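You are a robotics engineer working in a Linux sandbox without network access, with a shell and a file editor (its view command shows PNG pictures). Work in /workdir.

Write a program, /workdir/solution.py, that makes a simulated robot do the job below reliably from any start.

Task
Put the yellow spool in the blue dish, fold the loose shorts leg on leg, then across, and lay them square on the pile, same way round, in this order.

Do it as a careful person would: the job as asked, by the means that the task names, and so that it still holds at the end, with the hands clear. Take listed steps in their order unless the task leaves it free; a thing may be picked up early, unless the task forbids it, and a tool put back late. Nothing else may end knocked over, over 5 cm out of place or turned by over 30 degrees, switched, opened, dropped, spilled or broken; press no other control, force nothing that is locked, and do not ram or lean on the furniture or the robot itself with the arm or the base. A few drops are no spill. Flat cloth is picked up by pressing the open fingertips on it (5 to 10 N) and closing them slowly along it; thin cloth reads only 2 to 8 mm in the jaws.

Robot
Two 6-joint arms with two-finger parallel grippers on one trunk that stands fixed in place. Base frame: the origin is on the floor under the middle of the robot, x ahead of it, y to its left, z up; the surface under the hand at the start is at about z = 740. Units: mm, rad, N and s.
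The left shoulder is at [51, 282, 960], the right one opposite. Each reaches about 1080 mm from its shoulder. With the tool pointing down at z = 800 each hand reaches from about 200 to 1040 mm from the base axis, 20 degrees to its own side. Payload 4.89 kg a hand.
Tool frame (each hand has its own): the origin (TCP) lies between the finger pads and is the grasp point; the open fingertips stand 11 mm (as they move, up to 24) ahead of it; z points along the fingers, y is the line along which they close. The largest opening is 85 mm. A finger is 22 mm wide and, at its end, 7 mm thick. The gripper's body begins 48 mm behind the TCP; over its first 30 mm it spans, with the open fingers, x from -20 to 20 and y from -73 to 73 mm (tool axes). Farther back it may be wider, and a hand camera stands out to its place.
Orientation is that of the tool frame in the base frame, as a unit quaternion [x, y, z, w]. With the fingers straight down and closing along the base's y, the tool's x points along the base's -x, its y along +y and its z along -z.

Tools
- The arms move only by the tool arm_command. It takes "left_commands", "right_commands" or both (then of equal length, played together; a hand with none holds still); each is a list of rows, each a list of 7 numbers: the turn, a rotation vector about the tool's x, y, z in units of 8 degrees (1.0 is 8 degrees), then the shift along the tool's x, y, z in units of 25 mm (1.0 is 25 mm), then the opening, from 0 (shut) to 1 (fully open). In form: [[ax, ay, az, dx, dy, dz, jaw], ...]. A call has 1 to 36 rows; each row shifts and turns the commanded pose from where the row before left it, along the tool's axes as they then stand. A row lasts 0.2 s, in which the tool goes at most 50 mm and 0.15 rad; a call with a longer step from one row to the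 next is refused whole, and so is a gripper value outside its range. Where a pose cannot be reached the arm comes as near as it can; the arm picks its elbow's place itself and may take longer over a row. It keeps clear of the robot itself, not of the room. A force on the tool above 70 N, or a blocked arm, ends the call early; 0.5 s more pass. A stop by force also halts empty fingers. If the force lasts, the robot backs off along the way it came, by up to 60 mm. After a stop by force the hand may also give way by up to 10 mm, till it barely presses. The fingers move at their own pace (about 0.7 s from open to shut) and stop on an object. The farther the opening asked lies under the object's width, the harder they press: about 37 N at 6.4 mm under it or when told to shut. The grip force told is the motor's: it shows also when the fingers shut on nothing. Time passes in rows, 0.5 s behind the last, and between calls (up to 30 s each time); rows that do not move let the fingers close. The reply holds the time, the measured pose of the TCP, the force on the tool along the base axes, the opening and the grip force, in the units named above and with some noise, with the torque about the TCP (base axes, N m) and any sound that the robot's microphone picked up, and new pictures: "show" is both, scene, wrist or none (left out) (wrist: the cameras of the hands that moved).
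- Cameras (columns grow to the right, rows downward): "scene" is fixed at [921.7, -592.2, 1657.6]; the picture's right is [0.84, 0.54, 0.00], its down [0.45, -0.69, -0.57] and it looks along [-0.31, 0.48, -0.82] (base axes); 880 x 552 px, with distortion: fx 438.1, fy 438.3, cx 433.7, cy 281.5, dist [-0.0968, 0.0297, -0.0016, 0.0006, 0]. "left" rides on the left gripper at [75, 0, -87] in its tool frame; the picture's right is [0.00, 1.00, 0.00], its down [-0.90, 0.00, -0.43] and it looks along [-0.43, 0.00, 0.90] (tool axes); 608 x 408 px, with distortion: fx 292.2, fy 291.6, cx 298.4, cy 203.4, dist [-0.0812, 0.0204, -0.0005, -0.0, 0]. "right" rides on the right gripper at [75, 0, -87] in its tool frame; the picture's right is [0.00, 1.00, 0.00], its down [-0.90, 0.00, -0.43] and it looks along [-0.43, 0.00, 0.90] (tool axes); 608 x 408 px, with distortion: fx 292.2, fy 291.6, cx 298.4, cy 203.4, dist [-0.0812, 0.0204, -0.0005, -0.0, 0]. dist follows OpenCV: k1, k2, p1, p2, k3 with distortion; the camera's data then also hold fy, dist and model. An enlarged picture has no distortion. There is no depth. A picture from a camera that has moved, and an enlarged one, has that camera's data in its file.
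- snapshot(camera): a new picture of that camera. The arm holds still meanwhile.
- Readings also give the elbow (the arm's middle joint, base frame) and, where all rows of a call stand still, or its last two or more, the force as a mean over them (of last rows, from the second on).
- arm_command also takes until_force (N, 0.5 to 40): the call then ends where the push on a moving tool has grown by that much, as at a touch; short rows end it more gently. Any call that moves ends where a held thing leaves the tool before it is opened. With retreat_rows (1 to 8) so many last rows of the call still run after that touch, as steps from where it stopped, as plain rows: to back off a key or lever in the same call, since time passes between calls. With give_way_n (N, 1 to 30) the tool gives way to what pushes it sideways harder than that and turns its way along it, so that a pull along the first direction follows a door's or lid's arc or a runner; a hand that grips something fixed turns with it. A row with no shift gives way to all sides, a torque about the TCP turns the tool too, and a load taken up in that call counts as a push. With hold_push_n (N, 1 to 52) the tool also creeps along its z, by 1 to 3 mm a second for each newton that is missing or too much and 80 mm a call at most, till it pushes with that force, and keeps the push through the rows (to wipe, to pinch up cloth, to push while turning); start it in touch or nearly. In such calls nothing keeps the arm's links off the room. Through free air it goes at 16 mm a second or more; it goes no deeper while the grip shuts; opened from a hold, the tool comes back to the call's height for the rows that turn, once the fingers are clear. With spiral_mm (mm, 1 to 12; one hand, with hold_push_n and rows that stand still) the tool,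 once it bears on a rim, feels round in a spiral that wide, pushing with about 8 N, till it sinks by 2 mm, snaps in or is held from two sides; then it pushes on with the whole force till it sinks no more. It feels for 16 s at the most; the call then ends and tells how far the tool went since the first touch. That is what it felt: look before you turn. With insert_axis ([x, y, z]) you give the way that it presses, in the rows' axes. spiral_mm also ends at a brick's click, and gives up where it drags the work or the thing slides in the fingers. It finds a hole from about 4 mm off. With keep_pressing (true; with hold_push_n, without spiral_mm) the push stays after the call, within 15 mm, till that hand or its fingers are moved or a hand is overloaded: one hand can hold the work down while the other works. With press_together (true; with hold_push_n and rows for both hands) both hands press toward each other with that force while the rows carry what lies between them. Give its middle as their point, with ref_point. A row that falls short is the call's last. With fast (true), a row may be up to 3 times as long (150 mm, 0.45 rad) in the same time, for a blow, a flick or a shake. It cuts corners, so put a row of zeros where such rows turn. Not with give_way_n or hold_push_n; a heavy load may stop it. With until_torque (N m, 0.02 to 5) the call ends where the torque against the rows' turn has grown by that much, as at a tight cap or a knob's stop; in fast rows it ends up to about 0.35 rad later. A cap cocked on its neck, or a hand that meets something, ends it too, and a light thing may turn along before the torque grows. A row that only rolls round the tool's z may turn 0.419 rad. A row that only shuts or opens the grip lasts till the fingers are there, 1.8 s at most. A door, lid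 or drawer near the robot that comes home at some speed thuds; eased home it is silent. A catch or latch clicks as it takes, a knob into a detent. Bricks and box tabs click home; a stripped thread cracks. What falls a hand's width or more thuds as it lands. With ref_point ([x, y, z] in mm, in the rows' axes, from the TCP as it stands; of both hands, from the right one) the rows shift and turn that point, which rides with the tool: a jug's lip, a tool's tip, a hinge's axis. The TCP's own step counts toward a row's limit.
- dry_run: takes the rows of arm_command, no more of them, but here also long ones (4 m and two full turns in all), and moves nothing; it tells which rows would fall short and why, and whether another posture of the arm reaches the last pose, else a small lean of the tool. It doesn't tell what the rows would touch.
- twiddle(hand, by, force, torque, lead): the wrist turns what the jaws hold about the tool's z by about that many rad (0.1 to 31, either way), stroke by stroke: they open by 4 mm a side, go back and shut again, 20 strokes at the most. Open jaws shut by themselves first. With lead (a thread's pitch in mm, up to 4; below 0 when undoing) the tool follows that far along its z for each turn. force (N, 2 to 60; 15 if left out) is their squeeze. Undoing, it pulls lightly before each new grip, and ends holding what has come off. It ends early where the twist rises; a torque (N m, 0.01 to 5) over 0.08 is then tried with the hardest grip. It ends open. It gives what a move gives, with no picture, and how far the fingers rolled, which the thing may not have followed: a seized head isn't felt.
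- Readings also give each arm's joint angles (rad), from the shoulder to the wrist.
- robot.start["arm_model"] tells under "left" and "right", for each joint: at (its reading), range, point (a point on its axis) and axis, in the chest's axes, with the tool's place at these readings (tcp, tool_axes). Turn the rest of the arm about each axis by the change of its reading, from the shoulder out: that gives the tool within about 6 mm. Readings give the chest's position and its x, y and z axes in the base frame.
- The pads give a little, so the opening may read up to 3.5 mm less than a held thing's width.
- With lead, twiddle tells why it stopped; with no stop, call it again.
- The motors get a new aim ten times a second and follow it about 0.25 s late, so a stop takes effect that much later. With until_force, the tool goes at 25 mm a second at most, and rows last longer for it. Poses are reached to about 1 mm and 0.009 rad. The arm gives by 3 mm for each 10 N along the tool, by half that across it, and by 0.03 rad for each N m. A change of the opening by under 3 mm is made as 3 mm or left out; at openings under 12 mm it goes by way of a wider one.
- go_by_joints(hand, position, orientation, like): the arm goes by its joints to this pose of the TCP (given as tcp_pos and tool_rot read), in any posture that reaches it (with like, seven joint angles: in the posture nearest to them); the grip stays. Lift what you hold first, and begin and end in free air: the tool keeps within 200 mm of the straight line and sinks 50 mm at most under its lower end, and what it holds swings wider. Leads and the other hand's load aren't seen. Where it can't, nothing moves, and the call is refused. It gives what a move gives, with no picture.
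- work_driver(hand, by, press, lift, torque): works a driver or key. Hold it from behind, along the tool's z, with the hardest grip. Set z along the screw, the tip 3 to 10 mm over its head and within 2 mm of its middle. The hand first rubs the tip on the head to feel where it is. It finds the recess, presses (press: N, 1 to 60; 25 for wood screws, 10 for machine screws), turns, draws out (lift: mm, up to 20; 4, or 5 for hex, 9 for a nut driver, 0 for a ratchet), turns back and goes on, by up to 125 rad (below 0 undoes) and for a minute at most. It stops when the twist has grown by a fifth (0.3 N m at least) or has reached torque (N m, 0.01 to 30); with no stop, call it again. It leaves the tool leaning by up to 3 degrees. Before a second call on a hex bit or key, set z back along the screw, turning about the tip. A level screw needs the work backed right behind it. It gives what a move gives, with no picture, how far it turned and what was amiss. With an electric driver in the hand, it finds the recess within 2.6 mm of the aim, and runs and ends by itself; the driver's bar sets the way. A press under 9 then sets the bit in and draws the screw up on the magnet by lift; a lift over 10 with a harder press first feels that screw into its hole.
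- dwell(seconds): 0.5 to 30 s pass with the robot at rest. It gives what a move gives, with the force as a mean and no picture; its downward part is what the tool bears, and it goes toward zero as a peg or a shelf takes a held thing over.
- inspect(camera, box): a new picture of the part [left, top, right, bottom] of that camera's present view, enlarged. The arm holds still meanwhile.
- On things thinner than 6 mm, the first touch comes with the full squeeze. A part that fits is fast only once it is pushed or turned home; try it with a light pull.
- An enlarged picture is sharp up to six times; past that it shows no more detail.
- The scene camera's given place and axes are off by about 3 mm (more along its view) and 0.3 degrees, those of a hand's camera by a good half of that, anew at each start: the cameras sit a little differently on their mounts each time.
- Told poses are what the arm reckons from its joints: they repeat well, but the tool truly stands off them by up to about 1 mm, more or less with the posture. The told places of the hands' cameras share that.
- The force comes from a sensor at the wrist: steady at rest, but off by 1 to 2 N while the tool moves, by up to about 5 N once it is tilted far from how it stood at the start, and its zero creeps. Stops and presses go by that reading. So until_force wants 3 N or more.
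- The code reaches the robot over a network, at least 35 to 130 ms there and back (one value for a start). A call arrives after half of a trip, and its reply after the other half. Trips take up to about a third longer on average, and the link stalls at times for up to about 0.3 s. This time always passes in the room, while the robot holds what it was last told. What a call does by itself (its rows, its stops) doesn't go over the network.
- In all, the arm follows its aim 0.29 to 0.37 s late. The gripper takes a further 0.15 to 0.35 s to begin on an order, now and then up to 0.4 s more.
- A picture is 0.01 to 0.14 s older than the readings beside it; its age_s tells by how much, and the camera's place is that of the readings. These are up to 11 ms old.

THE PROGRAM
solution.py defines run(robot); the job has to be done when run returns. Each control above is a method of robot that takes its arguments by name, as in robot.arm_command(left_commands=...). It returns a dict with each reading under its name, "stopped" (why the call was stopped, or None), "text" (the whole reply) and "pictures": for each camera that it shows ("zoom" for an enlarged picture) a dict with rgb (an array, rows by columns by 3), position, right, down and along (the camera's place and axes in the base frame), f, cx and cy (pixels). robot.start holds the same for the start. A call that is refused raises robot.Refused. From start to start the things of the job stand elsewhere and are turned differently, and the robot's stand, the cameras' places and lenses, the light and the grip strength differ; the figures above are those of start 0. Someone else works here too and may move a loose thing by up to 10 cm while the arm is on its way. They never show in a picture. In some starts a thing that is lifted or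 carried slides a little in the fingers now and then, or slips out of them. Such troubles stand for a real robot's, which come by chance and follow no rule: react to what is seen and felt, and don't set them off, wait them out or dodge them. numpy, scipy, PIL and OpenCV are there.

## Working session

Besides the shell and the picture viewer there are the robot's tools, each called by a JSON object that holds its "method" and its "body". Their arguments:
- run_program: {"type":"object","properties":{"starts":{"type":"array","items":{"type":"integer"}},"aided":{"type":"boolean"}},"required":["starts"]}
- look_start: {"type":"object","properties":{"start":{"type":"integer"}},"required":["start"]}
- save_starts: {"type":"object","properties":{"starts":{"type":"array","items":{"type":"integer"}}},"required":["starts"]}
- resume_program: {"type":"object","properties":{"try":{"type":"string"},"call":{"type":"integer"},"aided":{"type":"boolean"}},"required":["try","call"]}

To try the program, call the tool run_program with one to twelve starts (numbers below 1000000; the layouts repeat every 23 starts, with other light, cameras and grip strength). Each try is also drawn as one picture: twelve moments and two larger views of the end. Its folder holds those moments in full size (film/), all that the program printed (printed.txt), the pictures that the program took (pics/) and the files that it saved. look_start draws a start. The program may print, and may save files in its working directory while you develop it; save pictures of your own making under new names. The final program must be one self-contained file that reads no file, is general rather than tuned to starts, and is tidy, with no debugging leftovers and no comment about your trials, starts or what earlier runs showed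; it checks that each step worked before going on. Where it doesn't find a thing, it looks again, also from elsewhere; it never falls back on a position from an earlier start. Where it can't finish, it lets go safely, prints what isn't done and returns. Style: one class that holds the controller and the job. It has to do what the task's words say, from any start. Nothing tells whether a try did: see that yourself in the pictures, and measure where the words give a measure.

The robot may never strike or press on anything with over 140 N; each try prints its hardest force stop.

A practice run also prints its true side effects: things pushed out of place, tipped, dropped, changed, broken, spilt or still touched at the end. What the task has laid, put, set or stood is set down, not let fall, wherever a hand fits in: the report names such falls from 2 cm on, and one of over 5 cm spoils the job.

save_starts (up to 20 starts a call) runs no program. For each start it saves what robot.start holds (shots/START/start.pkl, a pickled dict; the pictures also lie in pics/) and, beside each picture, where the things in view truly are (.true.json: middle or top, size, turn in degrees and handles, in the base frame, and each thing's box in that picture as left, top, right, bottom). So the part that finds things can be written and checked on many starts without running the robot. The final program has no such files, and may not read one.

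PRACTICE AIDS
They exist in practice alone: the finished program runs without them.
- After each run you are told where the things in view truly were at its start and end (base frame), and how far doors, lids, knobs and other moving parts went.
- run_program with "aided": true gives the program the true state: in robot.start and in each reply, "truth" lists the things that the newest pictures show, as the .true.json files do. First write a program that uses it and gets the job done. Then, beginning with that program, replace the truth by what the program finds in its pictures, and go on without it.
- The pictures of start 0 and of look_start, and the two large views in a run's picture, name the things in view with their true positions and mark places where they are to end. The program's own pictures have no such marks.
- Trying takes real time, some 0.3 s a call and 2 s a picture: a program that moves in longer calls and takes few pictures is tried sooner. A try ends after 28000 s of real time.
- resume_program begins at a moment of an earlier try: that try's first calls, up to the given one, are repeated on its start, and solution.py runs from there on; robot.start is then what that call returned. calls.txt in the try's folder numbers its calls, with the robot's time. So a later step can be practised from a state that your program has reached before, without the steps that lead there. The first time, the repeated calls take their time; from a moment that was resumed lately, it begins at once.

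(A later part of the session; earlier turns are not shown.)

```bash
cd /workdir; sed -n 900,1363p job.py
```

```text
        self.shorts_at = end - 0.4 * run * direction(angle)
        return span

    def far_corner_lay(self, poses):
        """Where to lay the shorts by two far corners, toward the robot, from these grips; None if the arms can't."""
        footprint = np.array(list(itertools.product(np.linspace(-10, 450, 6), np.linspace(-290, 290, 7))))
        for end, angle in self.lay_plans(580, -560, footprint, lambda ends, angle: ((ends[:, 1] - 80) / 80) ** 2 + (angle / 12) ** 2)[:15]:
            if self.feasible(sum(self.lay_legs(poses, end, angle, 580, -560, 480), []), poses):
                return end, angle
        return None

    def lay_by_far_corners(self):
        plan = self.far_corner_lay(self.aim)
        if plan is None:
            raise RuntimeError("no room to lay the shorts")
        self.lay(*plan, 580, -560, 480, 680)
        self.release(HANDS)

    def lay_by_hems(self, cloth, hems):
        """Lifts the shorts by the corners nearest to these two places and lays them out, which shows the waist."""
        rim, options = outline(cloth), []
        tips = [min(corners_of(rim), key=lambda corner: dist(rim[corner[0]], hem)) for hem in hems]
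        for pair in (tips, tips[::-1]):
            choices = [self.grips(h, rim[i] + 22 * inward, heading(inward) + 90, 0.5)[:20] for h, (i, _, inward) in zip(HANDS, pair)]
            swing = abs(wrap(heading(rim[pair[0][0]] - rim[pair[1][0]]) - 90))
            options += [(cost + swing / 30, poses) for cost, poses in itertools.islice(self.pairs(*choices), 6)]
        for _, poses in sorted(options, key=lambda option: option[0]):
            if self.far_corner_lay(poses):
                self.pinch(poses)
                self.lay_by_far_corners()
                return True
        return False

    def lay_by_waist(self, cloth, ends):
        """Lifts the shorts by the waist's corners, if they lie on the robot's side of it, and lays them out for folding."""
        along = unit(ends[1] - ends[0])
        if along[1] < 0.3:
            return False
        inside, spots = distance_to(~cloth), {}
        for h, end in zip(HANDS, ends[::-1]):
            wish = end - SIDE[h] * 20 * along + 14 * left_of(along)
            near = GRID[(inside >= 13) & (np.abs(GRID - wish).max(2) < 70)]
            spots[h] = near[np.linalg.norm(near - wish, axis=1).argmin()]
        footprint = placed(covering(SPREAD), (15, 0), 180)
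        plans = self.lay_plans(290, 540, footprint, lambda ends, angle: ((ends[:, 1] - 100) / 150) ** 2
                               + ((angle - 0.05 * (ends[:, 1] - 100)) / 4) ** 2 + (np.maximum(ends[:, 0] - 800, 0) / 70) ** 2)
        for end, angle in plans[:4]:
            for _, poses in itertools.islice(self.grip_pairs(spots, heading(along), 1.0), 5):
                if self.feasible(sum(self.lay_legs(poses, end, angle, 280, 540, 470), []), poses):
                    self.pinch(poses)
                    self.lay(end, angle, 275, 540, 470, 345)
                    line = unit(self.pos("left") - self.pos("right"))
                    self.move({"rows": 3, **{h: (self.pos(h) + SIDE[h] * 18 * line, None, 46 / FULL_GAP) for h in HANDS}}, {"rows": 3})
                    self.move({"step": 25, **self.raised(HANDS, 75)})
                    return True
        return False

    def put_down(self):
        """Lays down whatever cloth is still held, in the free part of the table, and opens the hands."""
        self.aim = {h: self.measured(h) for h in HANDS}
        holders = [h for h in HANDS if self.holds(h)]
        if holders and all(self.pos(h)[2] < TABLE_TOP + 120 for h in holders):
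            self.release(holders)
            holders = []
        for h in HANDS:
            if h not in holders[:1]:
                self.move({h: (None, None, 0.6)}, {h: self.reach_for(h, at(self.pos(h), max(self.pos(h)[2], TABLE_TOP + 160)), yaw_of(self.aim[h][1])) or ()})
        self.travel({h: self.rest_pose(h) for h in HANDS if h not in holders[:1]})
        for h in holders[:1]:
            self.carry_to_free_place(h)

    def carry_to_free_place(self, h):
        spots = self.spots()
        ring = np.array([230 * direction(angle) for angle in range(0, 360, 30)])
        cost = self.clutter(spots[:, None] + ring) + (np.linalg.norm(spots - (self.table[0, 0] + 280, 120), axis=1) / 100) ** 2
        self.shorts_at = spots[cost.argmin()]
        above = self.pos(h)[:2] + 0.15 * (self.shorts_at - self.pos(h)[:2])
        self.move(*({h: self.reach_for(h, at(place, TABLE_TOP + height))} for place, height in ((above, 600), (self.shorts_at, 600), (self.shorts_at, 50))))
        self.release([h])

    def spread_once(self, view, cloth):
        """One move toward flat shorts."""
        edges = self.edges(view, cloth)
        origin, angle, misfit = self.fit(SPREAD, bridged(cloth, 90))
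        waists = [edge["ends"] for edge in edges if edge["kind"] == "waist"]
        hems = [edge["ends"][0 if edge["hem_first"] else 1] for edge in edges if edge["kind"] == "seam"]
        self.note("edges", [(e["kind"], round(e["score"], 2), np.round(e["ends"]).tolist()) for e in edges])  #DEV
        fresh, self.stage, self.lays = self.stage != LAID_BY_WAIST, LOOSE, self.lays + 1
        if waists and fresh and self.lays < 7 and self.lay_by_waist(cloth, waists[0]):
            self.stage = LAID_BY_WAIST
            return
        if misfit < 90:
            hems = placed(OUTER_SEAM[-1] * [(1, 1), (1, -1)], origin, angle)
        elif hems:
            rim = outline(cloth)
            hems = [hems[0], rim[np.linalg.norm(rim - hems[0], axis=1).argmax()]]
        if len(hems) < 2 or self.lays > 5 or not self.lay_by_hems(cloth, hems):
            self.shake_out(cloth)

    # ---------------------------------------------------------------- folding

    @staticmethod
    def width_at(cloth, origin, angle, s, band=2.0):
        """The outermost places of the cloth on a band across the garment at this distance from its origin."""
        along, across = local(GRID[cloth], origin, angle).T
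        across = across[np.abs(along - s) < band]
        if not len(across):
            raise RuntimeError("the shorts have moved")
        return placed([(s, across.min()), (s, across.max())], origin, angle)

    def fold(self, spots, closing, openings, drop, footprint, bias, angles):
        """Lifts the shorts at two spots on a fold's line, so that both sides hang, and lays them down doubled.
        Returns False, with nothing touched, where the arms can't."""
        span, run = dist(*spots.values()), -drop - 40
        grips = [poses for _, poses in itertools.islice(self.grip_pairs(spots, closing), 4)]
        for lean, (end, angle), poses in itertools.product((32, 20, 10, 0), self.lay_plans(span, run, footprint, bias, angles), grips):
            lift, down = self.lay_legs(poses, end, angle, span, run, drop, lean)
            if self.feasible(lift + down + self.withdrawal(down[-1]), poses):
                self.note("fold", end, angle, lean, {h: (np.round(p), round(yaw_of(r)), round(math.degrees(math.acos(min(1, -r[2, 2]))))) for h, (p, r) in poses.items()})  #DEV
                self.pinch(poses, openings, TWO_LEGS)
                lift, down = self.lay_legs(self.aim, end, angle, span, run, drop, lean)
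                self.move(*lift)
                self.snap("hung", "scene")  #DEV
                self.expect_cloth(HANDS)
                self.move(*down)
                self.release(HANDS, max(map(self.gap, HANDS)) + 18)
                self.shorts_at = placed(footprint.mean(0), end, angle)
                return True
        return False

    @staticmethod
    def bridge(cloth, origin, angle, widest):
        """The place nearest to the hems where the gap between the legs is no wider than this, the gap's width there,
        and how much of the legs lies beyond."""
        lines = placed(np.dstack(np.meshgrid(np.arange(230, 520, 4.0), np.arange(-110, 110, 1.0), indexing="ij")), origin, angle)
        bare = ~sample(cloth, lines)
        rows = np.argmax(np.r_[bare[:, :30].all(1) | bare[:, -30:].all(1), True])
        middle, found = 110, None
        for i in range(max(rows - 7, 1)):
            if found and bare[i].sum() > widest:
                break
            middle = int(np.where(bare[i])[0].mean()) if bare[i].any() else middle
            found = lines[i, middle], bare[i].sum(), 4.0 * (rows - i)
        return found

    def fold_leg_on_leg(self, cloth, origin, angle):
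        """Draws the legs together till one hand can take both near the hems, and folds from there to the waist's middle."""
        for _ in range(3):
            self.note("bridge", self.bridge(cloth, origin, angle, 44), self.bridge(cloth, origin, angle, 58))  #DEV
            grips = self.grips("right", self.bridge(cloth, origin, angle, 58)[0], angle + 90)
            if self.bridge(cloth, origin, angle, 44)[2] < 50 or not grips:
                break
            self.gather({"right": grips[0][1]}, FULL_GAP, 15)
            self.release(["right"])
            cloth = self.look_at_shorts(560)[1]
            if cloth is None:
                raise RuntimeError("the shorts are not in sight")
        waist = self.width_at(cloth, origin, angle, 0, 25).mean(0) + 25 * direction(angle)
        hems, slit, _ = self.bridge(cloth, origin, angle, 44)
        footprint = (covering(HALVED) * (-1, 1) + (dist(waist, hems) / 2 + 25, -15))[:, ::-1]
        return self.fold({"left": waist, "right": hems}, angle + 90, (46, min(FULL_GAP, slit + 70)), 265, footprint,
                         lambda ends, angle: (np.linalg.norm(ends - (580, 140), axis=1) / 120) ** 2 + ((angle + 72) / 15) ** 2, range(-90, -44, 5))

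    def fold_across(self, cloth, origin, angle):
        across, ends = left_of(direction(angle)), self.width_at(cloth, origin, angle, CROSS_FOLD)
        return self.fold({"left": ends[0] + 28 * across, "right": ends[1] - 36 * across}, angle, (70, FULL_GAP), 290, covering(FOLDED) + (0, 125),
                         lambda ends, angle: (np.linalg.norm(ends - (520, 0), axis=1) / 120) ** 2 + (angle / 15) ** 2, range(-30, 31, 5))

    # ---------------------------------------------------------------- the pile

    def look_at_pile(self):
        """The picture of the pile."""
        self.travel({"left": self.rest_pose("left"), "right": self.pile_view})
        self.state.update(self.robot.dwell(seconds=1.0))
        pics = [self.picture("right")]
        self.keep("pile", pics)  #DEV
        return pics

    def pile_in(self, view):
        """The silhouette of the pile with all that lies on it."""
        parts = [part for part in blobs(self.cloth_in(view), 15000) if (part & self.pile).any()]
        if not parts:
            raise RuntimeError("the pile is not in sight")
        return ndimage.binary_fill_holes(max(parts, key=lambda part: (part & self.pile).sum()))

    def measure_pile(self):
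        self.pile_view = self.view_pose("right", GRID[self.pile].mean(0), 560)
        pics = self.look_at_pile()
        pile = self.pile_in(self.chart(pics, PILE_HEIGHT))
        found = self.lies_like(FOLDED, pile, 25)
        if found:
            self.pile, self.target, self.bare_pile = pile, found, self.chart(pics, PILE_HEIGHT + 12)
            self.mark_obstacles()
        elif self.target is None:
            raise RuntimeError("the pile's edges are not clear")

    def shorts_on_pile(self):
        """The top view and the shorts' silhouette, told from the pile by the stripes that have changed since that lay bare."""
        view = self.chart(self.look_at_pile(), PILE_HEIGHT + 12)
        whole, bare = self.pile_in(view), self.pile_in(self.bare_pile)
        inner, across = morph(whole & bare, cv2.MORPH_ERODE, 6), direction(self.target[1] + 90)
        change = blur(lightness(view) - lightness(self.bare_pile), 1.5)
        change = np.abs(sum(share * slope for share, slope in zip(across, np.gradient(change))))
        self.dbg = change / np.median(change[inner])  #DEV
        covered = morph(inner & (change > 0.65 * np.median(change[inner])), cv2.MORPH_CLOSE, 2)
        covered = morph(sum(blobs(covered, 80), whole & ~morph(bare, cv2.MORPH_DILATE, 4)), cv2.MORPH_CLOSE, 8)
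        nearest = tuple(ndimage.distance_transform_edt(~inner, return_distances=False, return_indices=True))
        covered |= whole & ~inner & morph(covered, cv2.MORPH_DILATE, 4)[nearest]
        parts = blobs(morph(ndimage.binary_fill_holes(covered), cv2.MORPH_OPEN, 10), 20000)
        if not parts:
            raise RuntimeError("the shorts are not on the pile")
        return view, bridged(parts[0], 40) & whole

    def pile_leg(self, tips, yaws, tilts):
        """The cost and poses that put the fingertips at these places, or None. They keep as near as the arms allow to
        the wished tilts: leaning to the pile's right, swung about the vertical, and tipped back over the cloth."""
        right, choices = self.target[1] - 90, []
        changes = sorted(itertools.product(range(-40, 57, 8), (0, -14, 14, -28, 28, -42)), key=lambda change: math.hypot(*change))
        for h in HANDS:
            (lean, swing, back), found = tilts[h], []
            for more, tipped in changes:
                rot = turn(at(direction(right), 0), back + tipped) @ turn(UP, swing) @ tool(right + yaws[h], lean + more, right)
                balls = self.posture(h, tips[h] - 20 * rot[:, 2], rot, 0.991)
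                if balls is not None:
                    found.append(((more ** 2 + tipped ** 2) / 256, (tips[h] - 20 * rot[:, 2], rot), [balls]))
                if len(found) == 45:
                    break
            choices.append(found)
        return next(self.pairs(*choices), None)

    def pile_legs(self, ends, yaws, leans, backs, slant, aside, short):
        """The cost and legs that lay the hanging bundle down, far edge first, and bring the fingertips to these places.
        Two things spare the left arm's reach. With a slant the far left corner lands first and the right hand last.
        And the bundle can land aside, to the left and nearer, to be drawn on from there till it is only so far short."""
        way, cost, legs = direction(self.target[1] + slant), 0.0, []
        landed, drawn = placed([(0.4 * (short - aside), aside), (0, short)], (0, 0), self.target[1])
        lines = np.linspace(placed((FOLDED_LENGTH, 0), *self.target) @ way, min(end @ way for end in ends.values()), 7)
        stations = [(lines[0], clearance, landed - 0.25 * aside * way, 30) for clearance in (45, 0)] + [(line, 0, landed, 30) for line in lines[1:]]
        stations += [(lines[-1], 0, shift, 10) for shift in np.linspace(landed, drawn, math.ceil((aside - short) / 30) + 1)[1:]]
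        for line, clearance, shift, step in stations:
            tips, tilts = {}, {}
            for h, most in zip(HANDS, (28, 15)):
                hang = max(line - ends[h] @ way, 0.0)
                free = min(1.0, hang / 120)
                tips[h] = at(ends[h] + hang * way + shift, TABLE_TOP + PILE_HEIGHT + 17 * (1 - free) + hang + clearance)
                tilts[h] = leans[h] + min(slant, most) * free, slant * free, backs[h] * (1 - free)
            found = self.pile_leg(tips, yaws, tilts)
            if found is None:
                return math.inf, []
            cost, legs = cost + found[0] / len(stations), legs + [{"step": step, **found[1]}]
        return cost, legs

    def pile_plan(self, spots, angle, ends, short):
        """The grips at these spots of a bundle that lies at this angle, the legs that carry it and those that lay it; or None."""
        best, ahead, right = (math.inf, None), at(direction(self.target[1]), 0), at(direction(self.target[1] - 90), 0)
        rim = resampled(FOLDED, 20)
        asides = [aside for aside in range(short, 130, 10)
                  if aside == short or self.from_dish(np.c_[placed(rim + (0, aside), *self.target), np.zeros(len(rim))]).min() > 20]
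        ways = sorted(((slant / 22) ** 3 + (aside / self.aside_cost) ** 2 + (aside > short), slant, aside) for slant in range(0, 45, 4) for aside in asides)
        for yaws in ({"left": 0, "right": 0}, {"left": 0, "right": 180}):
            tips = {h: at(ends[h], TABLE_TOP + PILE_HEIGHT + 17) - short * right for h in HANDS}
            landing = self.pile_leg(tips, yaws, {"left": (20, 0, 20), "right": (-12, 0, 20)})
            if landing is None:
                continue
            leans = {h: np.clip(math.degrees(math.asin(rot[:, 2] @ right)), -26, 32) for h, (_, rot) in landing[1].items()}
            backs = {h: min(heading((-rot[2, 2], rot[:, 2] @ ahead)), 20) for h, (_, rot) in landing[1].items()}
            grips = {h: self.pose_on_cloth(spots[h], angle - 90 + yaws[h], leans[h], angle - 90, 8) for h in HANDS}
            lift = [{"step": 40, **{h: (p + at(run * direction(angle), rise), rot) for h, (p, rot) in grips.items()}} for run, rise in ((60, 115), (130, 315))]
            for least, slant, aside in ways:
                if least > best[0]:
                    break
                cost, legs = self.pile_legs(ends, yaws, leans, backs, slant, aside, short)
                if least + cost < best[0] and self.feasible(lift + legs, grips):
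                    best = least + cost, (grips, lift + legs[:1] + [{"rows": 3}], legs[1:])
                    self.chosen = slant, aside, short, round(least + cost, 1), yaws["right"], [(round(leans[h]), round(backs[h])) for h in HANDS], [[round(math.degrees(math.acos(-leg[h][1][2, 2]))) for leg in legs] for h in HANDS]  #DEV
            if best[1]:
                break
        return best[1]

    def lay_on_pile(self, cloth, origin, angle):
        """Takes the bundle by both ends of its cross fold, lets it hang and lays it on the pile.
        Where the left hand can't quite reach its place, the right one draws the fold the rest of the way."""
        self.measure_pile()
        spots = {}
        for h, across in zip(HANDS, (-20, -240)):
            line = placed([(u, across) for u in np.arange(-60, 100, 1.0)], origin, angle)
            spots[h] = line[sample(cloth, line)][0] + 26 * direction(angle)
        ends = {h: placed((along, local(spots[h], origin, angle)[1] - 2), *self.target) for h, along in zip(HANDS, (31, 23))}
        for short in range(0, 121, 10):
            plan = self.pile_plan(spots, angle, ends, short)
            if plan:
                break
        else:
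            return False
        grips, carry, down = plan
        self.note("pile plan", self.chosen, self.target, ends)  #DEV
        self.pinch(grips, 75)
        self.move(*carry)
        self.snap("carried", "scene")  #DEV
        self.expect_cloth(HANDS)
        self.stage = ON_PILE
        self.move(*down)
        (p, rot), leftward = self.aim["left"], direction(self.target[1] + 90)
        ways = [[{"left": (None, None, (self.gap("left") + 25) / FULL_GAP)}, {"step": 20, "left": (p - 40 * rot[:, 2] + at(ahead / 4 * direction(angle), 5),)},
                 {"left": (p - 40 * rot[:, 2] + at(150 * leftward + ahead * direction(angle), 70),)}, {"left": self.rest_pose("left")}] for ahead in (0, 40, 80)]
        self.move(*next((legs for legs in ways if self.feasible(legs)), ways[1]))
        self.move({"step": 8, "right": (self.pos("right") - at(short * leftward, 0),)})
        self.release(["right"], self.gap("right") + 25)
        return True

    def overhangs(self, cloth):
        """How far the shorts stick out past the pile's four sides; below zero where they fall short."""
        own, pile = (local(GRID[mask], *self.target) for mask in (cloth, self.pile))
        return np.r_[pile.min(0) - own.min(0), own.max(0) - pile.max(0)]

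    def hem_pull(self, cloth):
        """The pull that draws out the legs' outer corner, or None unless that falls well short of the pile's."""
        way = direction(self.target[1] - 63)
        own, pile = (points[points @ way > (points @ way).max() - 15].mean(0) for points in (GRID[cloth], GRID[self.pile]))
        self.note("hem", round((pile - own) @ way), np.round(local(own, *self.target)))  #DEV
        if (pile - own) @ way > 32:
            return own, self.target[1] - 80, 34 * direction(self.target[1] - 75), 0.0
        return None

    def pull_plan(self, origin, angle, over):
        """The handle, its heading, the shift and the turn that best even out these overhangs, or None if none helps.
        Pulled with some lever, the shorts move along the pull and turn by the lever over their mean radius squared."""
        middle = placed(FOLDED_MIDDLE, origin, angle)
        wish = np.r_[placed((over[:2] - over[2:]) / 2, (0, 0), self.target[1]), 150 * math.radians(wrap(self.target[1] - angle))]
        least, best = np.linalg.norm(wish) - 3, None
        for handle, facing in HANDLES:
            handle = placed(handle, origin, angle) - 22 * direction(angle + facing)
            lever = left_of(handle - middle)
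            for way in angle + facing + np.arange(-60, 61, 10):
                spin = lever @ direction(way) / 130 ** 2
                effect = np.r_[direction(way), 150 * spin]
                amount = np.clip(effect @ wish / (effect @ effect), 0, 45)
                if dist(amount * effect, wish) < least:
                    least = dist(amount * effect, wish)
                    best = handle, angle + facing, amount * (direction(way) + spin * lever), math.degrees(amount * spin)
        return best

    def pull_on_pile(self, cloth, handle, facing, shift, spin):
        """Takes a small pinch of the shorts just within their rim at this handle and draws them on."""
        line = handle + np.outer(np.arange(-70, 50.0), direction(facing))
        line = line[sample(morph(cloth, cv2.MORPH_ERODE, 18), line)]
        grips = self.grips("right", line[-1], facing + 90, None, PILE_HEIGHT + 4) if len(line) else []
        self.note("pull", np.round(local(handle, *self.target)), round(facing - self.target[1]), np.round(placed(shift, (0, 0), -self.target[1])), round(spin), len(grips))  #DEV
        if grips:
            self.gather({"right": grips[0][1]}, 42, 14)
            with contextlib.suppress(RuntimeError):
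                self.move({"step": 10, "right": (self.pos("right") + at(shift, 0), turn(UP, spin) @ self.aim["right"][1])}, {"rows": 2})
            self.release(["right"], self.gap("right") + 22)

    def square_on_pile(self):
        """Slides the shorts till their edges meet the pile's. Returns whether they then lie neatly on it."""
        for pulls_left in range(6, -1, -1):
            view, cloth = self.shorts_on_pile()
            origin, angle, misfit = self.fit(FOLDED, cloth, [self.target[1]])
            over, askew = self.overhangs(cloth), abs(wrap(angle - self.target[1]))
            pull = self.hem_pull(cloth) if pulls_left == 6 else None
            if pull is None and (over.max() > 10 or over.min() < -19 or askew > 5):
                pull = self.pull_plan(origin, angle, over)
            self.pile_note(view, cloth, origin, angle, misfit)  #DEV
            if not pulls_left or pull is None or misfit > 70:
                break
            self.pull_on_pile(cloth, *pull)
        size = np.abs(over[:2] + over[2:]).max()
        return over.max() < 15 and over.min() > -24 and size < 24 and askew < 8 and misfit < 40 and self.smooth(view, cloth, self.target[1])

    def take_off_pile(self):
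        """Pinches the shorts where they lie on the pile and lays them on the table again."""
        self.pile_view = self.view_pose("right", GRID[self.pile].mean(0), 560)
        view = self.chart(self.look_at_pile(), PILE_HEIGHT + 12)
        whole = self.pile_in(view)
        striped = blur(np.abs(self.stripes(view, whole)), 20) * morph(whole, cv2.MORPH_ERODE, 50)
        spot = GRID[np.unravel_index(striped.argmax(), striped.shape)]
        grips = self.grips("right", spot, self.target[1], 0.3, PILE_HEIGHT * sample(self.pile, spot) + 12)
        if not grips:
            raise RuntimeError("the shorts on the pile are out of reach")
        self.pinch({"right": grips[0][1]}, 70)
        self.stage, self.fresh_starts, self.lays = LOOSE, self.fresh_starts + 1, 0
        self.carry_to_free_place("right")
        self.measure_pile()

    # ---------------------------------------------------------------- the job

    def lies_like(self, shape, cloth, slack, least=0.0):
        """The origin and angle of this outline if the silhouette keeps within the slack of it and is large enough, else None."""
        origin, angle, misfit = self.fit(shape, cloth)
        self.note("fit", len(shape), origin, angle, "misfit", misfit, "area", area_of(cloth)); self.fitted = placed(shape, origin, angle)  #DEV
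        return (origin, angle) if misfit < slack and area_of(cloth) > least else None

    def smooth(self, view, cloth, angle):
        """Whether no flap lies on top with its stripes across this heading."""
        grain = (self.stripes(view, cloth) / (direction(angle) @ [1, 1j]) ** 2).real
        self.note("flaps", area_of(morph(cloth, cv2.MORPH_ERODE, 12) & (grain < -0.1)))  #DEV
        return area_of(morph(cloth, cv2.MORPH_ERODE, 12) & (grain < -0.1)) < 2000

    def advance(self):
        """Looks at the shorts and does the next step with them. Returns whether nothing more is to be done."""
        if self.stage == ON_PILE:
            self.neat = self.square_on_pile()
            if self.neat or self.fresh_starts == 2:
                return True
            self.take_off_pile()
            return False
        view, cloth = self.look_at_shorts({FOLDED_ONCE: 520, FOLDED_TWICE: 480}.get(self.stage, 660))
        if cloth is None:
            self.take_off_pile()
            return False
        if self.stage == FOLDED_TWICE:
            place = self.lies_like(FOLDED, cloth, 36)
            if place and self.lay_on_pile(cloth, *place):
                return False
        if self.stage >= FOLDED_ONCE:
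            place = self.lies_like(HALVED, cloth, 30)
            if place and self.smooth(view, cloth, place[1]) and self.fold_across(cloth, *place):
                self.stage = FOLDED_TWICE
                return False
        place = self.lies_like(SPREAD, bridged(cloth, 90), 80, 185000)
        if place and dist(*self.width_at(cloth, *place, 0, 25)) > WAIST - 45 and self.fold_leg_on_leg(cloth, *place):
            self.stage = FOLDED_ONCE
        else:
            self.spread_once(view, cloth)
        return False

    def persist(self, step, times):
        """Repeats a step, setting down what is held whenever it fails, till it reports success."""
        trouble = "no try came out right"
        for _ in range(times):
            try:
                if step():
                    return
            except RuntimeError as error:
                trouble = error
                self.note("ERROR", error)  #DEV
                self.let_go()
        raise RuntimeError(trouble)

    def let_go(self):
        for _ in range(3):
            try:
                return self.put_down()
            except RuntimeError as error:
                print("Trouble in letting go:", error)

    def work(self):
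        steps = [("putting the spool in the dish", self.see_to_spool, 3),
                 ("folding the shorts and laying them on the pile", self.advance, 50),
                 ("making sure that the spool is still in the dish", self.see_to_spool, 2)]
        for i, (_, step, times) in enumerate(steps):
            try:
                self.persist(step, times)
            except RuntimeError as error:
                print(f"Not done ({error}):", "; ".join(name for name, _, _ in steps[i:]))
                break
        else:
            print("The spool is in the dish, and the shorts lie folded on the pile." if self.neat else "Not done: the shorts are on the pile, but not neat.")
        self.let_go()


def run(robot):
    Job(robot).work()
```

{"method": "run_program", "body": {"starts": [209,232,255,278,201,224,247,195,218,206,229,191], "aided": true}}

```text
start 209: the program ran to its end; ended at 556 s after 230 calls; force stops 0; side effects: suit shorts is still touched; picture: runs/035_start209/film.png
truly, at the start (base frame, mm): yellow spool middle [468.0, -125.0, 758.0], turned -155.0 degrees; fold dish top [535.0, -300.0, 744.0], turned 5.0 degrees; loose pinstripe shorts middle [568.0, 206.0, 776.0], its own corners (two of the hem, then the upper outer ends) [[520.0, 222.0, 741.0], [515.0, 104.0, 741.0], [624.0, 83.0, 744.0], [659.0, 229.0, 742.0]], the middle of its top edge [582.0, 129.0, 741.0], 18% lying open; blue dish middle [535.0, -300.0, 751.0], turned 5.0 degrees
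truly, at the end (base frame, mm): yellow spool middle [540.0, -299.0, 762.0], turned 5.0 degrees; loose pinstripe shorts middle [537.0, 103.0, 785.0], its own corners (two of the hem, then the upper outer ends) [[583.0, 129.0, 741.0], [587.0, 95.0, 741.0], [495.0, 202.0, 741.0], [521.0, 168.0, 770.0]], the middle of its top edge [412.0, 60.0, 743.0], 15% lying open; blue dish middle [535.0, -300.0, 751.0], turned 5.0 degrees
crash TimeoutError()

start 232: the program ran to its end; ended at 514 s after 223 calls; force stops 4, the hardest at 70 N; side effects: suit shorts is still touched; picture: runs/035_start232/film.png
truly, at the start (base frame, mm): yellow spool middle [468.0, -125.0, 758.0], turned -155.0 degrees; fold dish top [535.0, -300.0, 744.0], turned 5.0 degrees; loose pinstripe shorts middle [568.0, 206.0, 776.0], its own corners (two of the hem, then the upper outer ends) [[520.0, 222.0, 741.0], [515.0, 104.0, 741.0], [624.0, 83.0, 744.0], [659.0, 229.0, 742.0]], the middle of its top edge [582.0, 129.0, 741.0], 18% lying open; blue dish middle [535.0, -300.0, 751.0], turned 5.0 degrees
truly, at the end (base frame, mm): yellow spool middle [532.0, -301.0, 762.0], turned -175.0 degrees; fold dish top [535.0, -301.0, 744.0], turned 5.0 degrees; loose pinstripe shorts middle [567.0, 50.0, 747.0], its own corners (two of the hem, then the upper outer ends) [[385.0, -198.0, 763.0], [398.0, 402.0, 767.0], [816.0, 193.0, 749.0], [696.0, -115.0, 741.0]], the middle of its top edge [781.0, 6.0, 745.0], 70% lying open; blue dish middle [535.0, -301.0, 751.0], turned 5.0 degrees
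The pinch was cut short: stopped in row 8 (right hand): the force on the tool passed its limit at 70 N (the readings are from after the stop); the commanded pose is now the measured one
The pinch was cut short: stopped in row 6 (left hand): the force on the tool passed its limit at 70 N (the readings are from after the stop); the commanded pose is now the measured one
The pinch was cut short: stopped in row 8 (right hand): the force on the tool passed its limit at 70 N (the readings are from after the stop); the commanded pose is now the measured one
The pinch was cut short: stopped in row 6 (left hand): the force on the tool passed its limit at 70 N (the readings are from after the stop); the commanded pose is now the measured one
crash TimeoutError()

start 255: the program ran to its end; ended at 555 s after 253 calls; force stops 1, the hardest at 70 N; side effects: suit shorts is still touched; picture: runs/035_start255/film.png
truly, at the start (base frame, mm): yellow spool middle [468.0, -125.0, 758.0], turned -155.0 degrees; fold dish top [535.0, -300.0, 744.0], turned 5.0 degrees; loose pinstripe shorts middle [568.0, 206.0, 776.0], its own corners (two of the hem, then the upper outer ends) [[520.0, 222.0, 741.0], [515.0, 104.0, 741.0], [624.0, 83.0, 744.0], [659.0, 229.0, 742.0]], the middle of its top edge [582.0, 129.0, 741.0], 18% lying open; blue dish middle [535.0, -300.0, 751.0], turned 5.0 degrees
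truly, at the end (base frame, mm): yellow spool middle [529.0, -301.0, 762.0], turned -175.0 degrees; fold dish top [535.0, -300.0, 744.0], turned 5.0 degrees; loose pinstripe shorts middle [606.0, 114.0, 747.0], its own corners (two of the hem, then the upper outer ends) [[385.0, 334.0, 757.0], [385.0, -126.0, 768.0], [833.0, -63.0, 758.0], [833.0, 276.0, 747.0]], the middle of its top edge [837.0, 114.0, 743.0], 82% lying open; blue dish middle [535.0, -300.0, 751.0], turned 5.0 degrees
The pinch was cut short: stopped in row 7 (left hand): the force on the tool passed its limit at 70 N (the readings are from after the stop); the commanded pose is now the measured one
crash TimeoutError()

start 278: the program ran to its end; ended at 551 s after 249 calls; force stops 0; side effects: suit shorts is still touched; picture: runs/035_start278/film.png
truly, at the start (base frame, mm): yellow spool middle [468.0, -125.0, 758.0], turned -155.0 degrees; fold dish top [535.0, -300.0, 744.0], turned 5.0 degrees; loose pinstripe shorts middle [568.0, 206.0, 776.0], its own corners (two of the hem, then the upper outer ends) [[520.0, 222.0, 741.0], [515.0, 104.0, 741.0], [624.0, 83.0, 744.0], [659.0, 229.0, 742.0]], the middle of its top edge [582.0, 129.0, 741.0], 18% lying open; blue dish middle [535.0, -300.0, 751.0], turned 5.0 degrees
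truly, at the end (base frame, mm): yellow spool middle [542.0, -299.0, 762.0], turned 5.0 degrees; fold dish top [535.0, -300.0, 744.0], turned 5.0 degrees; loose pinstripe shorts middle [500.0, 377.0, 807.0], its own corners (two of the hem, then the upper outer ends) [[458.0, 124.0, 768.0], [490.0, 134.0, 773.0], [556.0, 514.0, 961.0], [540.0, 507.0, 953.0]], the middle of its top edge [549.0, 579.0, 856.0], 20% lying open
crash TimeoutError()

start 201: the program ran to its end; ended at 454 s after 189 calls; force stops 0; side effects: suit shorts is still touched; picture: runs/035_start201/film.png
truly, at the start (base frame, mm): yellow spool middle [706.0, -243.0, 758.0], turned -6.0 degrees; fold dish top [731.0, -117.0, 744.0], turned 172.0 degrees; loose pinstripe shorts middle [653.0, 250.0, 776.0], its own corners (two of the hem, then the upper outer ends) [[602.0, 250.0, 741.0], [634.0, 137.0, 741.0], [745.0, 151.0, 744.0], [732.0, 301.0, 742.0]], the middle of its top edge [690.0, 181.0, 741.0], 17% lying open; blue dish middle [731.0, -117.0, 751.0], turned 172.0 degrees
truly, at the end (base frame, mm): yellow spool middle [731.0, -121.0, 762.0], turned 173.0 degrees; fold dish top [730.0, -120.0, 744.0], turned 174.0 degrees; loose pinstripe shorts middle [551.0, 334.0, 812.0], its own corners (two of the hem, then the upper outer ends) [[599.0, 282.0, 741.0], [583.0, 40.0, 745.0], [621.0, 415.0, 741.0], [581.0, 468.0, 965.0]], the middle of its top edge [564.0, 523.0, 844.0], 26% lying open; blue dish middle [730.0, -120.0, 751.0], turned 174.0 degrees
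crash TimeoutError()

start 224: the program ran to its end; ended at 488 s after 183 calls; force stops 0; side effects: suit shorts is still touched; picture: runs/035_start224/film.png
truly, at the start (base frame, mm): yellow spool middle [706.0, -242.0, 758.0], turned -6.0 degrees; fold dish top [731.0, -117.0, 744.0], turned 172.0 degrees; loose pinstripe shorts middle [653.0, 250.0, 776.0], its own corners (two of the hem, then the upper outer ends) [[602.0, 250.0, 741.0], [634.0, 137.0, 741.0], [745.0, 151.0, 744.0], [732.0, 301.0, 742.0]], the middle of its top edge [690.0, 182.0, 741.0], 17% lying open; blue dish middle [731.0, -117.0, 751.0], turned 172.0 degrees
truly, at the end (base frame, mm): yellow spool middle [745.0, -123.0, 762.0], turned -4.0 degrees; fold dish top [728.0, -123.0, 744.0], turned 176.0 degrees; loose pinstripe shorts middle [923.0, 96.0, 804.0], its own corners (two of the hem, then the upper outer ends) [[833.0, 302.0, 741.0], [1051.0, -77.0, 1049.0], [927.0, 191.0, 790.0], [755.0, 176.0, 741.0]], the middle of its top edge [786.0, 112.0, 756.0], 33% lying open
crash TimeoutError()

start 247: the program ran to its end; ended at 468 s after 191 calls; force stops 0; side effects: suit shorts is still touched; picture: runs/035_start247/film.png
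truly, at the start (base frame, mm): yellow spool middle [706.0, -243.0, 758.0], turned -6.0 degrees; fold dish top [731.0, -117.0, 744.0], turned 172.0 degrees; loose pinstripe shorts middle [653.0, 250.0, 776.0], its own corners (two of the hem, then the upper outer ends) [[602.0, 250.0, 741.0], [634.0, 137.0, 741.0], [745.0, 151.0, 744.0], [732.0, 301.0, 742.0]], the middle of its top edge [690.0, 181.0, 741.0], 17% lying open; blue dish middle [731.0, -117.0, 751.0], turned 172.0 degrees; folded pinstripe shorts middle [788.0, -565.0, 764.0], turned -104.0 degrees; folded pinstripe shorts middle [774.0, -563.0, 748.0], turned -106.0 degrees
truly, at the end (base frame, mm): yellow spool middle [739.0, -120.0, 762.0], turned -6.0 degrees; fold dish top [730.0, -121.0, 744.0], turned 174.0 degrees; loose pinstripe shorts middle [610.0, 294.0, 784.0], its own corners (two of the hem, then the upper outer ends) [[660.0, 87.0, 741.0], [595.0, 346.0, 799.0], [601.0, 247.0, 742.0], [717.0, 91.0, 747.0]], the middle of its top edge [585.0, 208.0, 741.0], 26% lying open; blue dish middle [730.0, -121.0, 751.0], turned 174.0 degrees
crash TimeoutError()

start 195: the program ran to its end; ended at 525 s after 231 calls; force stops 3, the hardest at 70 N; side effects: suit shorts is still touched; picture: runs/035_start195/film.png
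truly, at the start (base frame, mm): yellow spool middle [357.0, -120.0, 758.0], turned -51.0 degrees; fold dish top [748.0, -370.0, 744.0], turned -90.0 degrees; loose pinstripe shorts middle [553.0, 280.0, 776.0], its own corners (two of the hem, then the upper outer ends) [[502.0, 290.0, 741.0], [512.0, 172.0, 741.0], [623.0, 164.0, 744.0], [640.0, 314.0, 742.0]], the middle of its top edge [575.0, 205.0, 741.0], 17% lying open; blue dish middle [748.0, -370.0, 751.0], turned -90.0 degrees
truly, at the end (base frame, mm): yellow spool middle [748.0, -374.0, 762.0], turned -90.0 degrees; fold dish top [748.0, -370.0, 744.0], turned -90.0 degrees; loose pinstripe shorts middle [616.0, 3.0, 751.0], its own corners (two of the hem, then the upper outer ends) [[685.0, -131.0, 777.0], [654.0, -154.0, 750.0], [757.0, -71.0, 750.0], [778.0, -37.0, 744.0]], the middle of its top edge [767.0, 104.0, 773.0], 28% lying open; blue dish middle [748.0, -370.0, 751.0], turned -90.0 degrees
The pinch was cut short: stopped in row 8 (left hand): the force on the tool passed its limit at 70 N (the readings are from after the stop); the commanded pose is now the measured one
The pinch was cut short: stopped in row 8 (left hand): the force on the tool passed its limit at 70 N (the readings are from after the stop); the commanded pose is now the measured one
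The pinch was cut short: stopped in row 8 (left hand): the force on the tool passed its limit at 70 N (the readings are from after the stop); the commanded pose is now the measured one
crash TimeoutError()

start 218: the program ran to its end; ended at 478 s after 208 calls; force stops 0; side effects: suit shorts is still touched; picture: runs/035_start218/film.png
truly, at the start (base frame, mm): yellow spool middle [357.0, -120.0, 758.0], turned -51.0 degrees; fold dish top [748.0, -370.0, 744.0], turned -90.0 degrees; loose pinstripe shorts middle [553.0, 280.0, 776.0], its own corners (two of the hem, then the upper outer ends) [[502.0, 290.0, 741.0], [512.0, 172.0, 741.0], [623.0, 164.0, 744.0], [640.0, 314.0, 742.0]], the middle of its top edge [575.0, 205.0, 741.0], 17% lying open; blue dish middle [748.0, -370.0, 751.0], turned -90.0 degrees
truly, at the end (base frame, mm): yellow spool middle [750.0, -368.0, 762.0], turned 90.0 degrees; fold dish top [748.0, -370.0, 744.0], turned -90.0 degrees; loose pinstripe shorts middle [416.0, 371.0, 882.0], its own corners (two of the hem, then the upper outer ends) [[399.0, 350.0, 741.0], [403.0, 365.0, 745.0], [440.0, 349.0, 813.0], [508.0, 358.0, 846.0]], the middle of its top edge [429.0, 473.0, 824.0], 11% lying open
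crash TimeoutError()

start 206: the program ran to its end; ended at 290 s after 137 calls; force stops 0; side effects: none; picture: runs/035_start206/film.png
truly, at the start (base frame, mm): yellow spool middle [634.0, -106.0, 758.0], turned -79.0 degrees; fold dish top [848.0, -420.0, 744.0], turned -90.0 degrees; loose pinstripe shorts middle [691.0, 202.0, 776.0], its own corners (two of the hem, then the upper outer ends) [[642.0, 219.0, 741.0], [636.0, 101.0, 741.0], [745.0, 78.0, 744.0], [781.0, 224.0, 742.0]], the middle of its top edge [703.0, 125.0, 741.0], 17% lying open
truly, at the end (base frame, mm): yellow spool middle [849.0, -423.0, 762.0], turned -90.0 degrees; fold dish top [848.0, -420.0, 744.0], turned -90.0 degrees; loose pinstripe shorts middle [683.0, -647.0, 784.0], its own corners (two of the hem, then the upper outer ends) [[736.0, -734.0, 773.0], [747.0, -788.0, 787.0], [839.0, -701.0, 774.0], [825.0, -686.0, 789.0]], the middle of its top edge [830.0, -525.0, 800.0], 28% lying open
The spool is in the dish, and the shorts lie folded on the pile.

start 229: the program ran to its end; ended at 318 s after 148 calls; force stops 0; side effects: none; picture: runs/035_start229/film.png
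truly, at the start (base frame, mm): yellow spool middle [634.0, -106.0, 758.0], turned -79.0 degrees; fold dish top [848.0, -420.0, 744.0], turned -90.0 degrees; loose pinstripe shorts middle [691.0, 202.0, 776.0], its own corners (two of the hem, then the upper outer ends) [[642.0, 219.0, 741.0], [636.0, 101.0, 741.0], [745.0, 78.0, 744.0], [781.0, 224.0, 742.0]], the middle of its top edge [703.0, 125.0, 741.0], 17% lying open
truly, at the end (base frame, mm): yellow spool middle [848.0, -425.0, 762.0], turned -90.0 degrees; fold dish top [848.0, -420.0, 744.0], turned -90.0 degrees; loose pinstripe shorts middle [687.0, -643.0, 784.0], its own corners (two of the hem, then the upper outer ends) [[741.0, -738.0, 773.0], [766.0, -794.0, 780.0], [829.0, -697.0, 776.0], [822.0, -701.0, 784.0]], the middle of its top edge [829.0, -522.0, 798.0], 28% lying open
The spool is in the dish, and the shorts lie folded on the pile.

start 191: the program ran to its end; ended at 405 s after 169 calls; force stops 0; side effects: none; picture: runs/035_start191/film.png
truly, at the start (base frame, mm): yellow spool middle [759.0, -353.0, 758.0], turned -121.0 degrees; fold dish top [898.0, -620.0, 744.0], turned -90.0 degrees; loose pinstripe shorts middle [673.0, -33.0, 776.0], its own corners (two of the hem, then the upper outer ends) [[628.0, -10.0, 741.0], [606.0, -126.0, 741.0], [710.0, -163.0, 744.0], [767.0, -24.0, 742.0]], the middle of its top edge [675.0, -111.0, 741.0], 17% lying open; folded pinstripe shorts middle [604.0, -709.0, 764.0], turned -88.0 degrees; folded pinstripe shorts middle [585.0, -723.0, 748.0], turned -91.0 degrees
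truly, at the end (base frame, mm): yellow spool middle [899.0, -619.0, 762.0], turned 90.0 degrees; fold dish top [898.0, -620.0, 744.0], turned -90.0 degrees; loose pinstripe shorts middle [581.0, -687.0, 783.0], its own corners (two of the hem, then the upper outer ends) [[653.0, -843.0, 795.0], [637.0, -834.0, 776.0], [715.0, -743.0, 785.0], [731.0, -716.0, 781.0]], the middle of its top edge [726.0, -565.0, 800.0], 29% lying open; folded pinstripe shorts middle [604.0, -709.0, 764.0], turned -88.0 degrees
The spool is in the dish, and the shorts lie folded on the pile.
```

```bash
cd /workdir; cat v/sum.py; python3 v/sum.py runs/035_start209 runs/035_start232 runs/035_start255 | cut -c1-260
```

```text
import sys,re
for d in sys.argv[1:]:
    out=[]; k=None; seen=set()
    for l in open(d+"/log.txt"):
        m=re.match(r"\[\s*\d+\s+([\d.]+)\] (.*)",l)
        if not m: continue
        t,r=float(m[1]),m[2]
        if r.startswith("kept") and r.endswith("look"): k=r.split()[1]; out.append(f"\n   {t:.0f} k{k}")
        elif r.startswith("fit"):
            n=r.split()[1]; mm=re.search(r"misfit ([\d.]+) area ([\d.]+)",r); out.append({"23":"S","18":"S","13":"H","9":"F"}[n]+f"{float(mm[1]):.0f}/{float(mm[2])/1000:.0f}")
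        elif r.startswith("edges"): out.append("e["+",".join(x[0] for x in re.findall(r"'(seam|waist)'",r))+"]")
        elif r.startswith("trail"): out.append("trail")
        elif r.startswith("lay "): out.append("lay"+r.split("span")[1].split(".")[0].replace(" ",""))
        elif r.startswith("fold "): out.append("FOLD")
        elif r.startswith("bridge"): out.append("br"+str(re.findall(r"int64\((\d+)\), np.float64\((\d+)",r)).replace("'","").replace(" ",""))
        elif r.startswith(("thin","neat")): out.append(r)
        elif r.startswith("flaps"): out.append(r)
        elif r.startswith("pile plan"): out.append("PILE "+r[10:50])
        elif r.startswith("pull"): out.append("\n     "+r)
        elif r.startswith("CRASH"): out.append("CRASH")
        elif r.startswith("on pile"): out.append("\n     "+re.sub(r"(\.\d)\d+",r"\1",r))
        elif r.startswith("ERROR"): out.append("!"+r[6:60])
        elif "70 N" in r: out.append("!70N")
    s=" ".join(out)
    print(d, s if "-l" in sys.argv[0] else re.sub(r"\n   (?! )","| ",s))
runs/035_start209 | 36 k4 S280/41 e[] trail trail lay590 | 113 k10 S183/104 e[] trail trail lay590 | 188 k16 S205/111 e[] trail trail lay590 | 267 k22 S144/181 e[w,s,s] lay280 | 294 k24 S53/192 br[(42,152),(56,124)] | 315 k26 br[(44,32),(44,32)] FOLD | 344 k29
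     on pile off [  6. -29.] 0.7 misfit 60 over(near,right,far,left) [47. 26. 10. 31.] area 90404.0 | true [[174, -170], [170, -179], [226, -131], [224, -100], [193, 42]] 809.0 
     pull [ 247. -172.] 1 [18. -5.] -1 5 
     on pile off [  8. -30.] 1.6 misfit 60 over(near,right,far,left) [47. 27. 10. 30.] area 90988.0 | true [[175, -171], [170, -179], [227, -132], [225, -102], [193, 42]] 809.0 
     pull [ 249. -172.] 2 [18. -5.] -1 5 
     on pile off [  7. -30.] 1.6 misfit 59 over(near,right,far,left) [47. 27. 10. 30.] area 90824.0 | true [[175, -171], [170, -179], [227, -132], [224, -101], [193, 42]] 809.0 
     pull [ 248. -171.] 2 [19. -5.] -1 5 
     on pile off [  8. -30.] 1.6 misfit 60 over(near,right,far,left) [47. 27. 10. 30.] area 90860.0 | true [[175, -171], [170, -179], [227, -132], [225, -102], [193, 42]] 809.0 
     pull [ 249. -171.] 2 [19. -5.] -1 5 
     on pile off [  8. -30.] 1.6 misfit 60 over(near,right,far,left) [47. 27. 10. 30.] area 90900.0 | true [[175, -171], [170, -179], [227, -132], [225, -102], [193, 42]] 808.0 
     pull [ 249. -172.] 2 [19. -5.] -1 5 
     on pile off [  8. -30.] 1.5 misfit 60 over(near,right,far,left) [47. 27. 10. 30.] area 90988.0 | true [[175, -171], [170, -179], [227, -132], [225, -102], [193, 42]] 808.0 
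     pull [ 249. -172.] 2 [18. -5.] -1 5 
     on pile off [  8. -30.] 1.6 misfit 60 over(near,right,far,left) [47. 27. 10. 30.] area 90948.0 | true [[175, -171], [170, -179], [227, -132], [225, -102], [193, 42]] 808.0 neat False CRASH
runs/035_start232 | 35 k4 S280/39 e[] trail trail !stopped in row 7 (right hand): the held thing left the | 85 k8 S230/68 e[] trail trail lay590 | 155 k14 S166/139 e[s] lay590 | 184 k16 S167/168 e[s] !70N lay590 | 211 k18 S170/166 e[s] !70N lay588 | 237 k20 S1
runs/035_start255 | 36 k4 S270/42 e[] trail trail lay590 | 106 k10 S130/148 e[s] !70N lay590 | 132 k12 S145/176 e[w,s,s] lay295 | 157 k14 S38/226 br[(44,160),(58,132)] | 177 k16 br[(32,32),(32,32)] FOLD | 201 k19 H13/116 flaps 0.0 FOLD | 224 k22 F24/72 F6/72 P
     on pile off [  6. -29.] -3.0 misfit 53 over(near,right,far,left) [31. 33. 13. 15.] area 87444.0 | true [[158, -196], [174, -247], [239, -137], [220, -139], [209, 29]] 817.0 
     pull [ 247. -181.] -3 [10. 14.] 3 5 
     on pile off [  7. -31.] -3.6 misfit 54 over(near,right,far,left) [30. 36. 13. 13.] area 88000.0 | true [[157, -199], [173, -249], [240, -140], [220, -141], [211, 27]] 817.0 
     pull [255. -79.] -4 [ 4. 19.] 3 5 
     on pile off [  7. -31.] -3.5 misfit 54 over(near,right,far,left) [30. 35. 13. 13.] area 87908.0 | true [[157, -199], [173, -249], [240, -140], [220, -141], [211, 27]] 817.0 
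     pull [255. -79.] -3 [ 4. 19.] 3 5 
     on pile off [  7. -31.] -3.7 misfit 54 over(near,right,far,left) [30. 36. 13. 13.] area 87860.0 | true [[157, -199], [173, -249], [240, -140], [220, -141], [211, 27]] 817.0 
     pull [255. -79.] -4 [ 4. 19.] 3 5 
     on pile off [  7. -31.] -3.5 misfit 54 over(near,right,far,left) [30. 36. 12. 13.] area 87920.0 | true [[157, -199], [173, -249], [240, -140], [220, -141], [211, 27]] 817.0 
     pull [254. -79.] -4 [ 4. 19.] 3 5 
     on pile off [  7. -31.] -3.6 misfit 54 over(near,right,far,left) [30. 36. 13. 13.] area 87988.0 | true [[157, -199], [173, -249], [240, -140], [220, -141], [211, 27]] 817.0 
     pull [255. -79.] -4 [ 4. 19.] 3 5 
     on pile off [  7. -31.] -3.5 misfit 54 over(near,right,far,left) [29. 36. 13. 13.] area 87904.0 | true [[157, -199], [173, -249], [240, -140], [220, -141], [211, 27]] 817.0 neat False F7/71 | 403 k42 S279/39 e[] trail trail lay590 | 481 k48 S121/147 e[s,s
```

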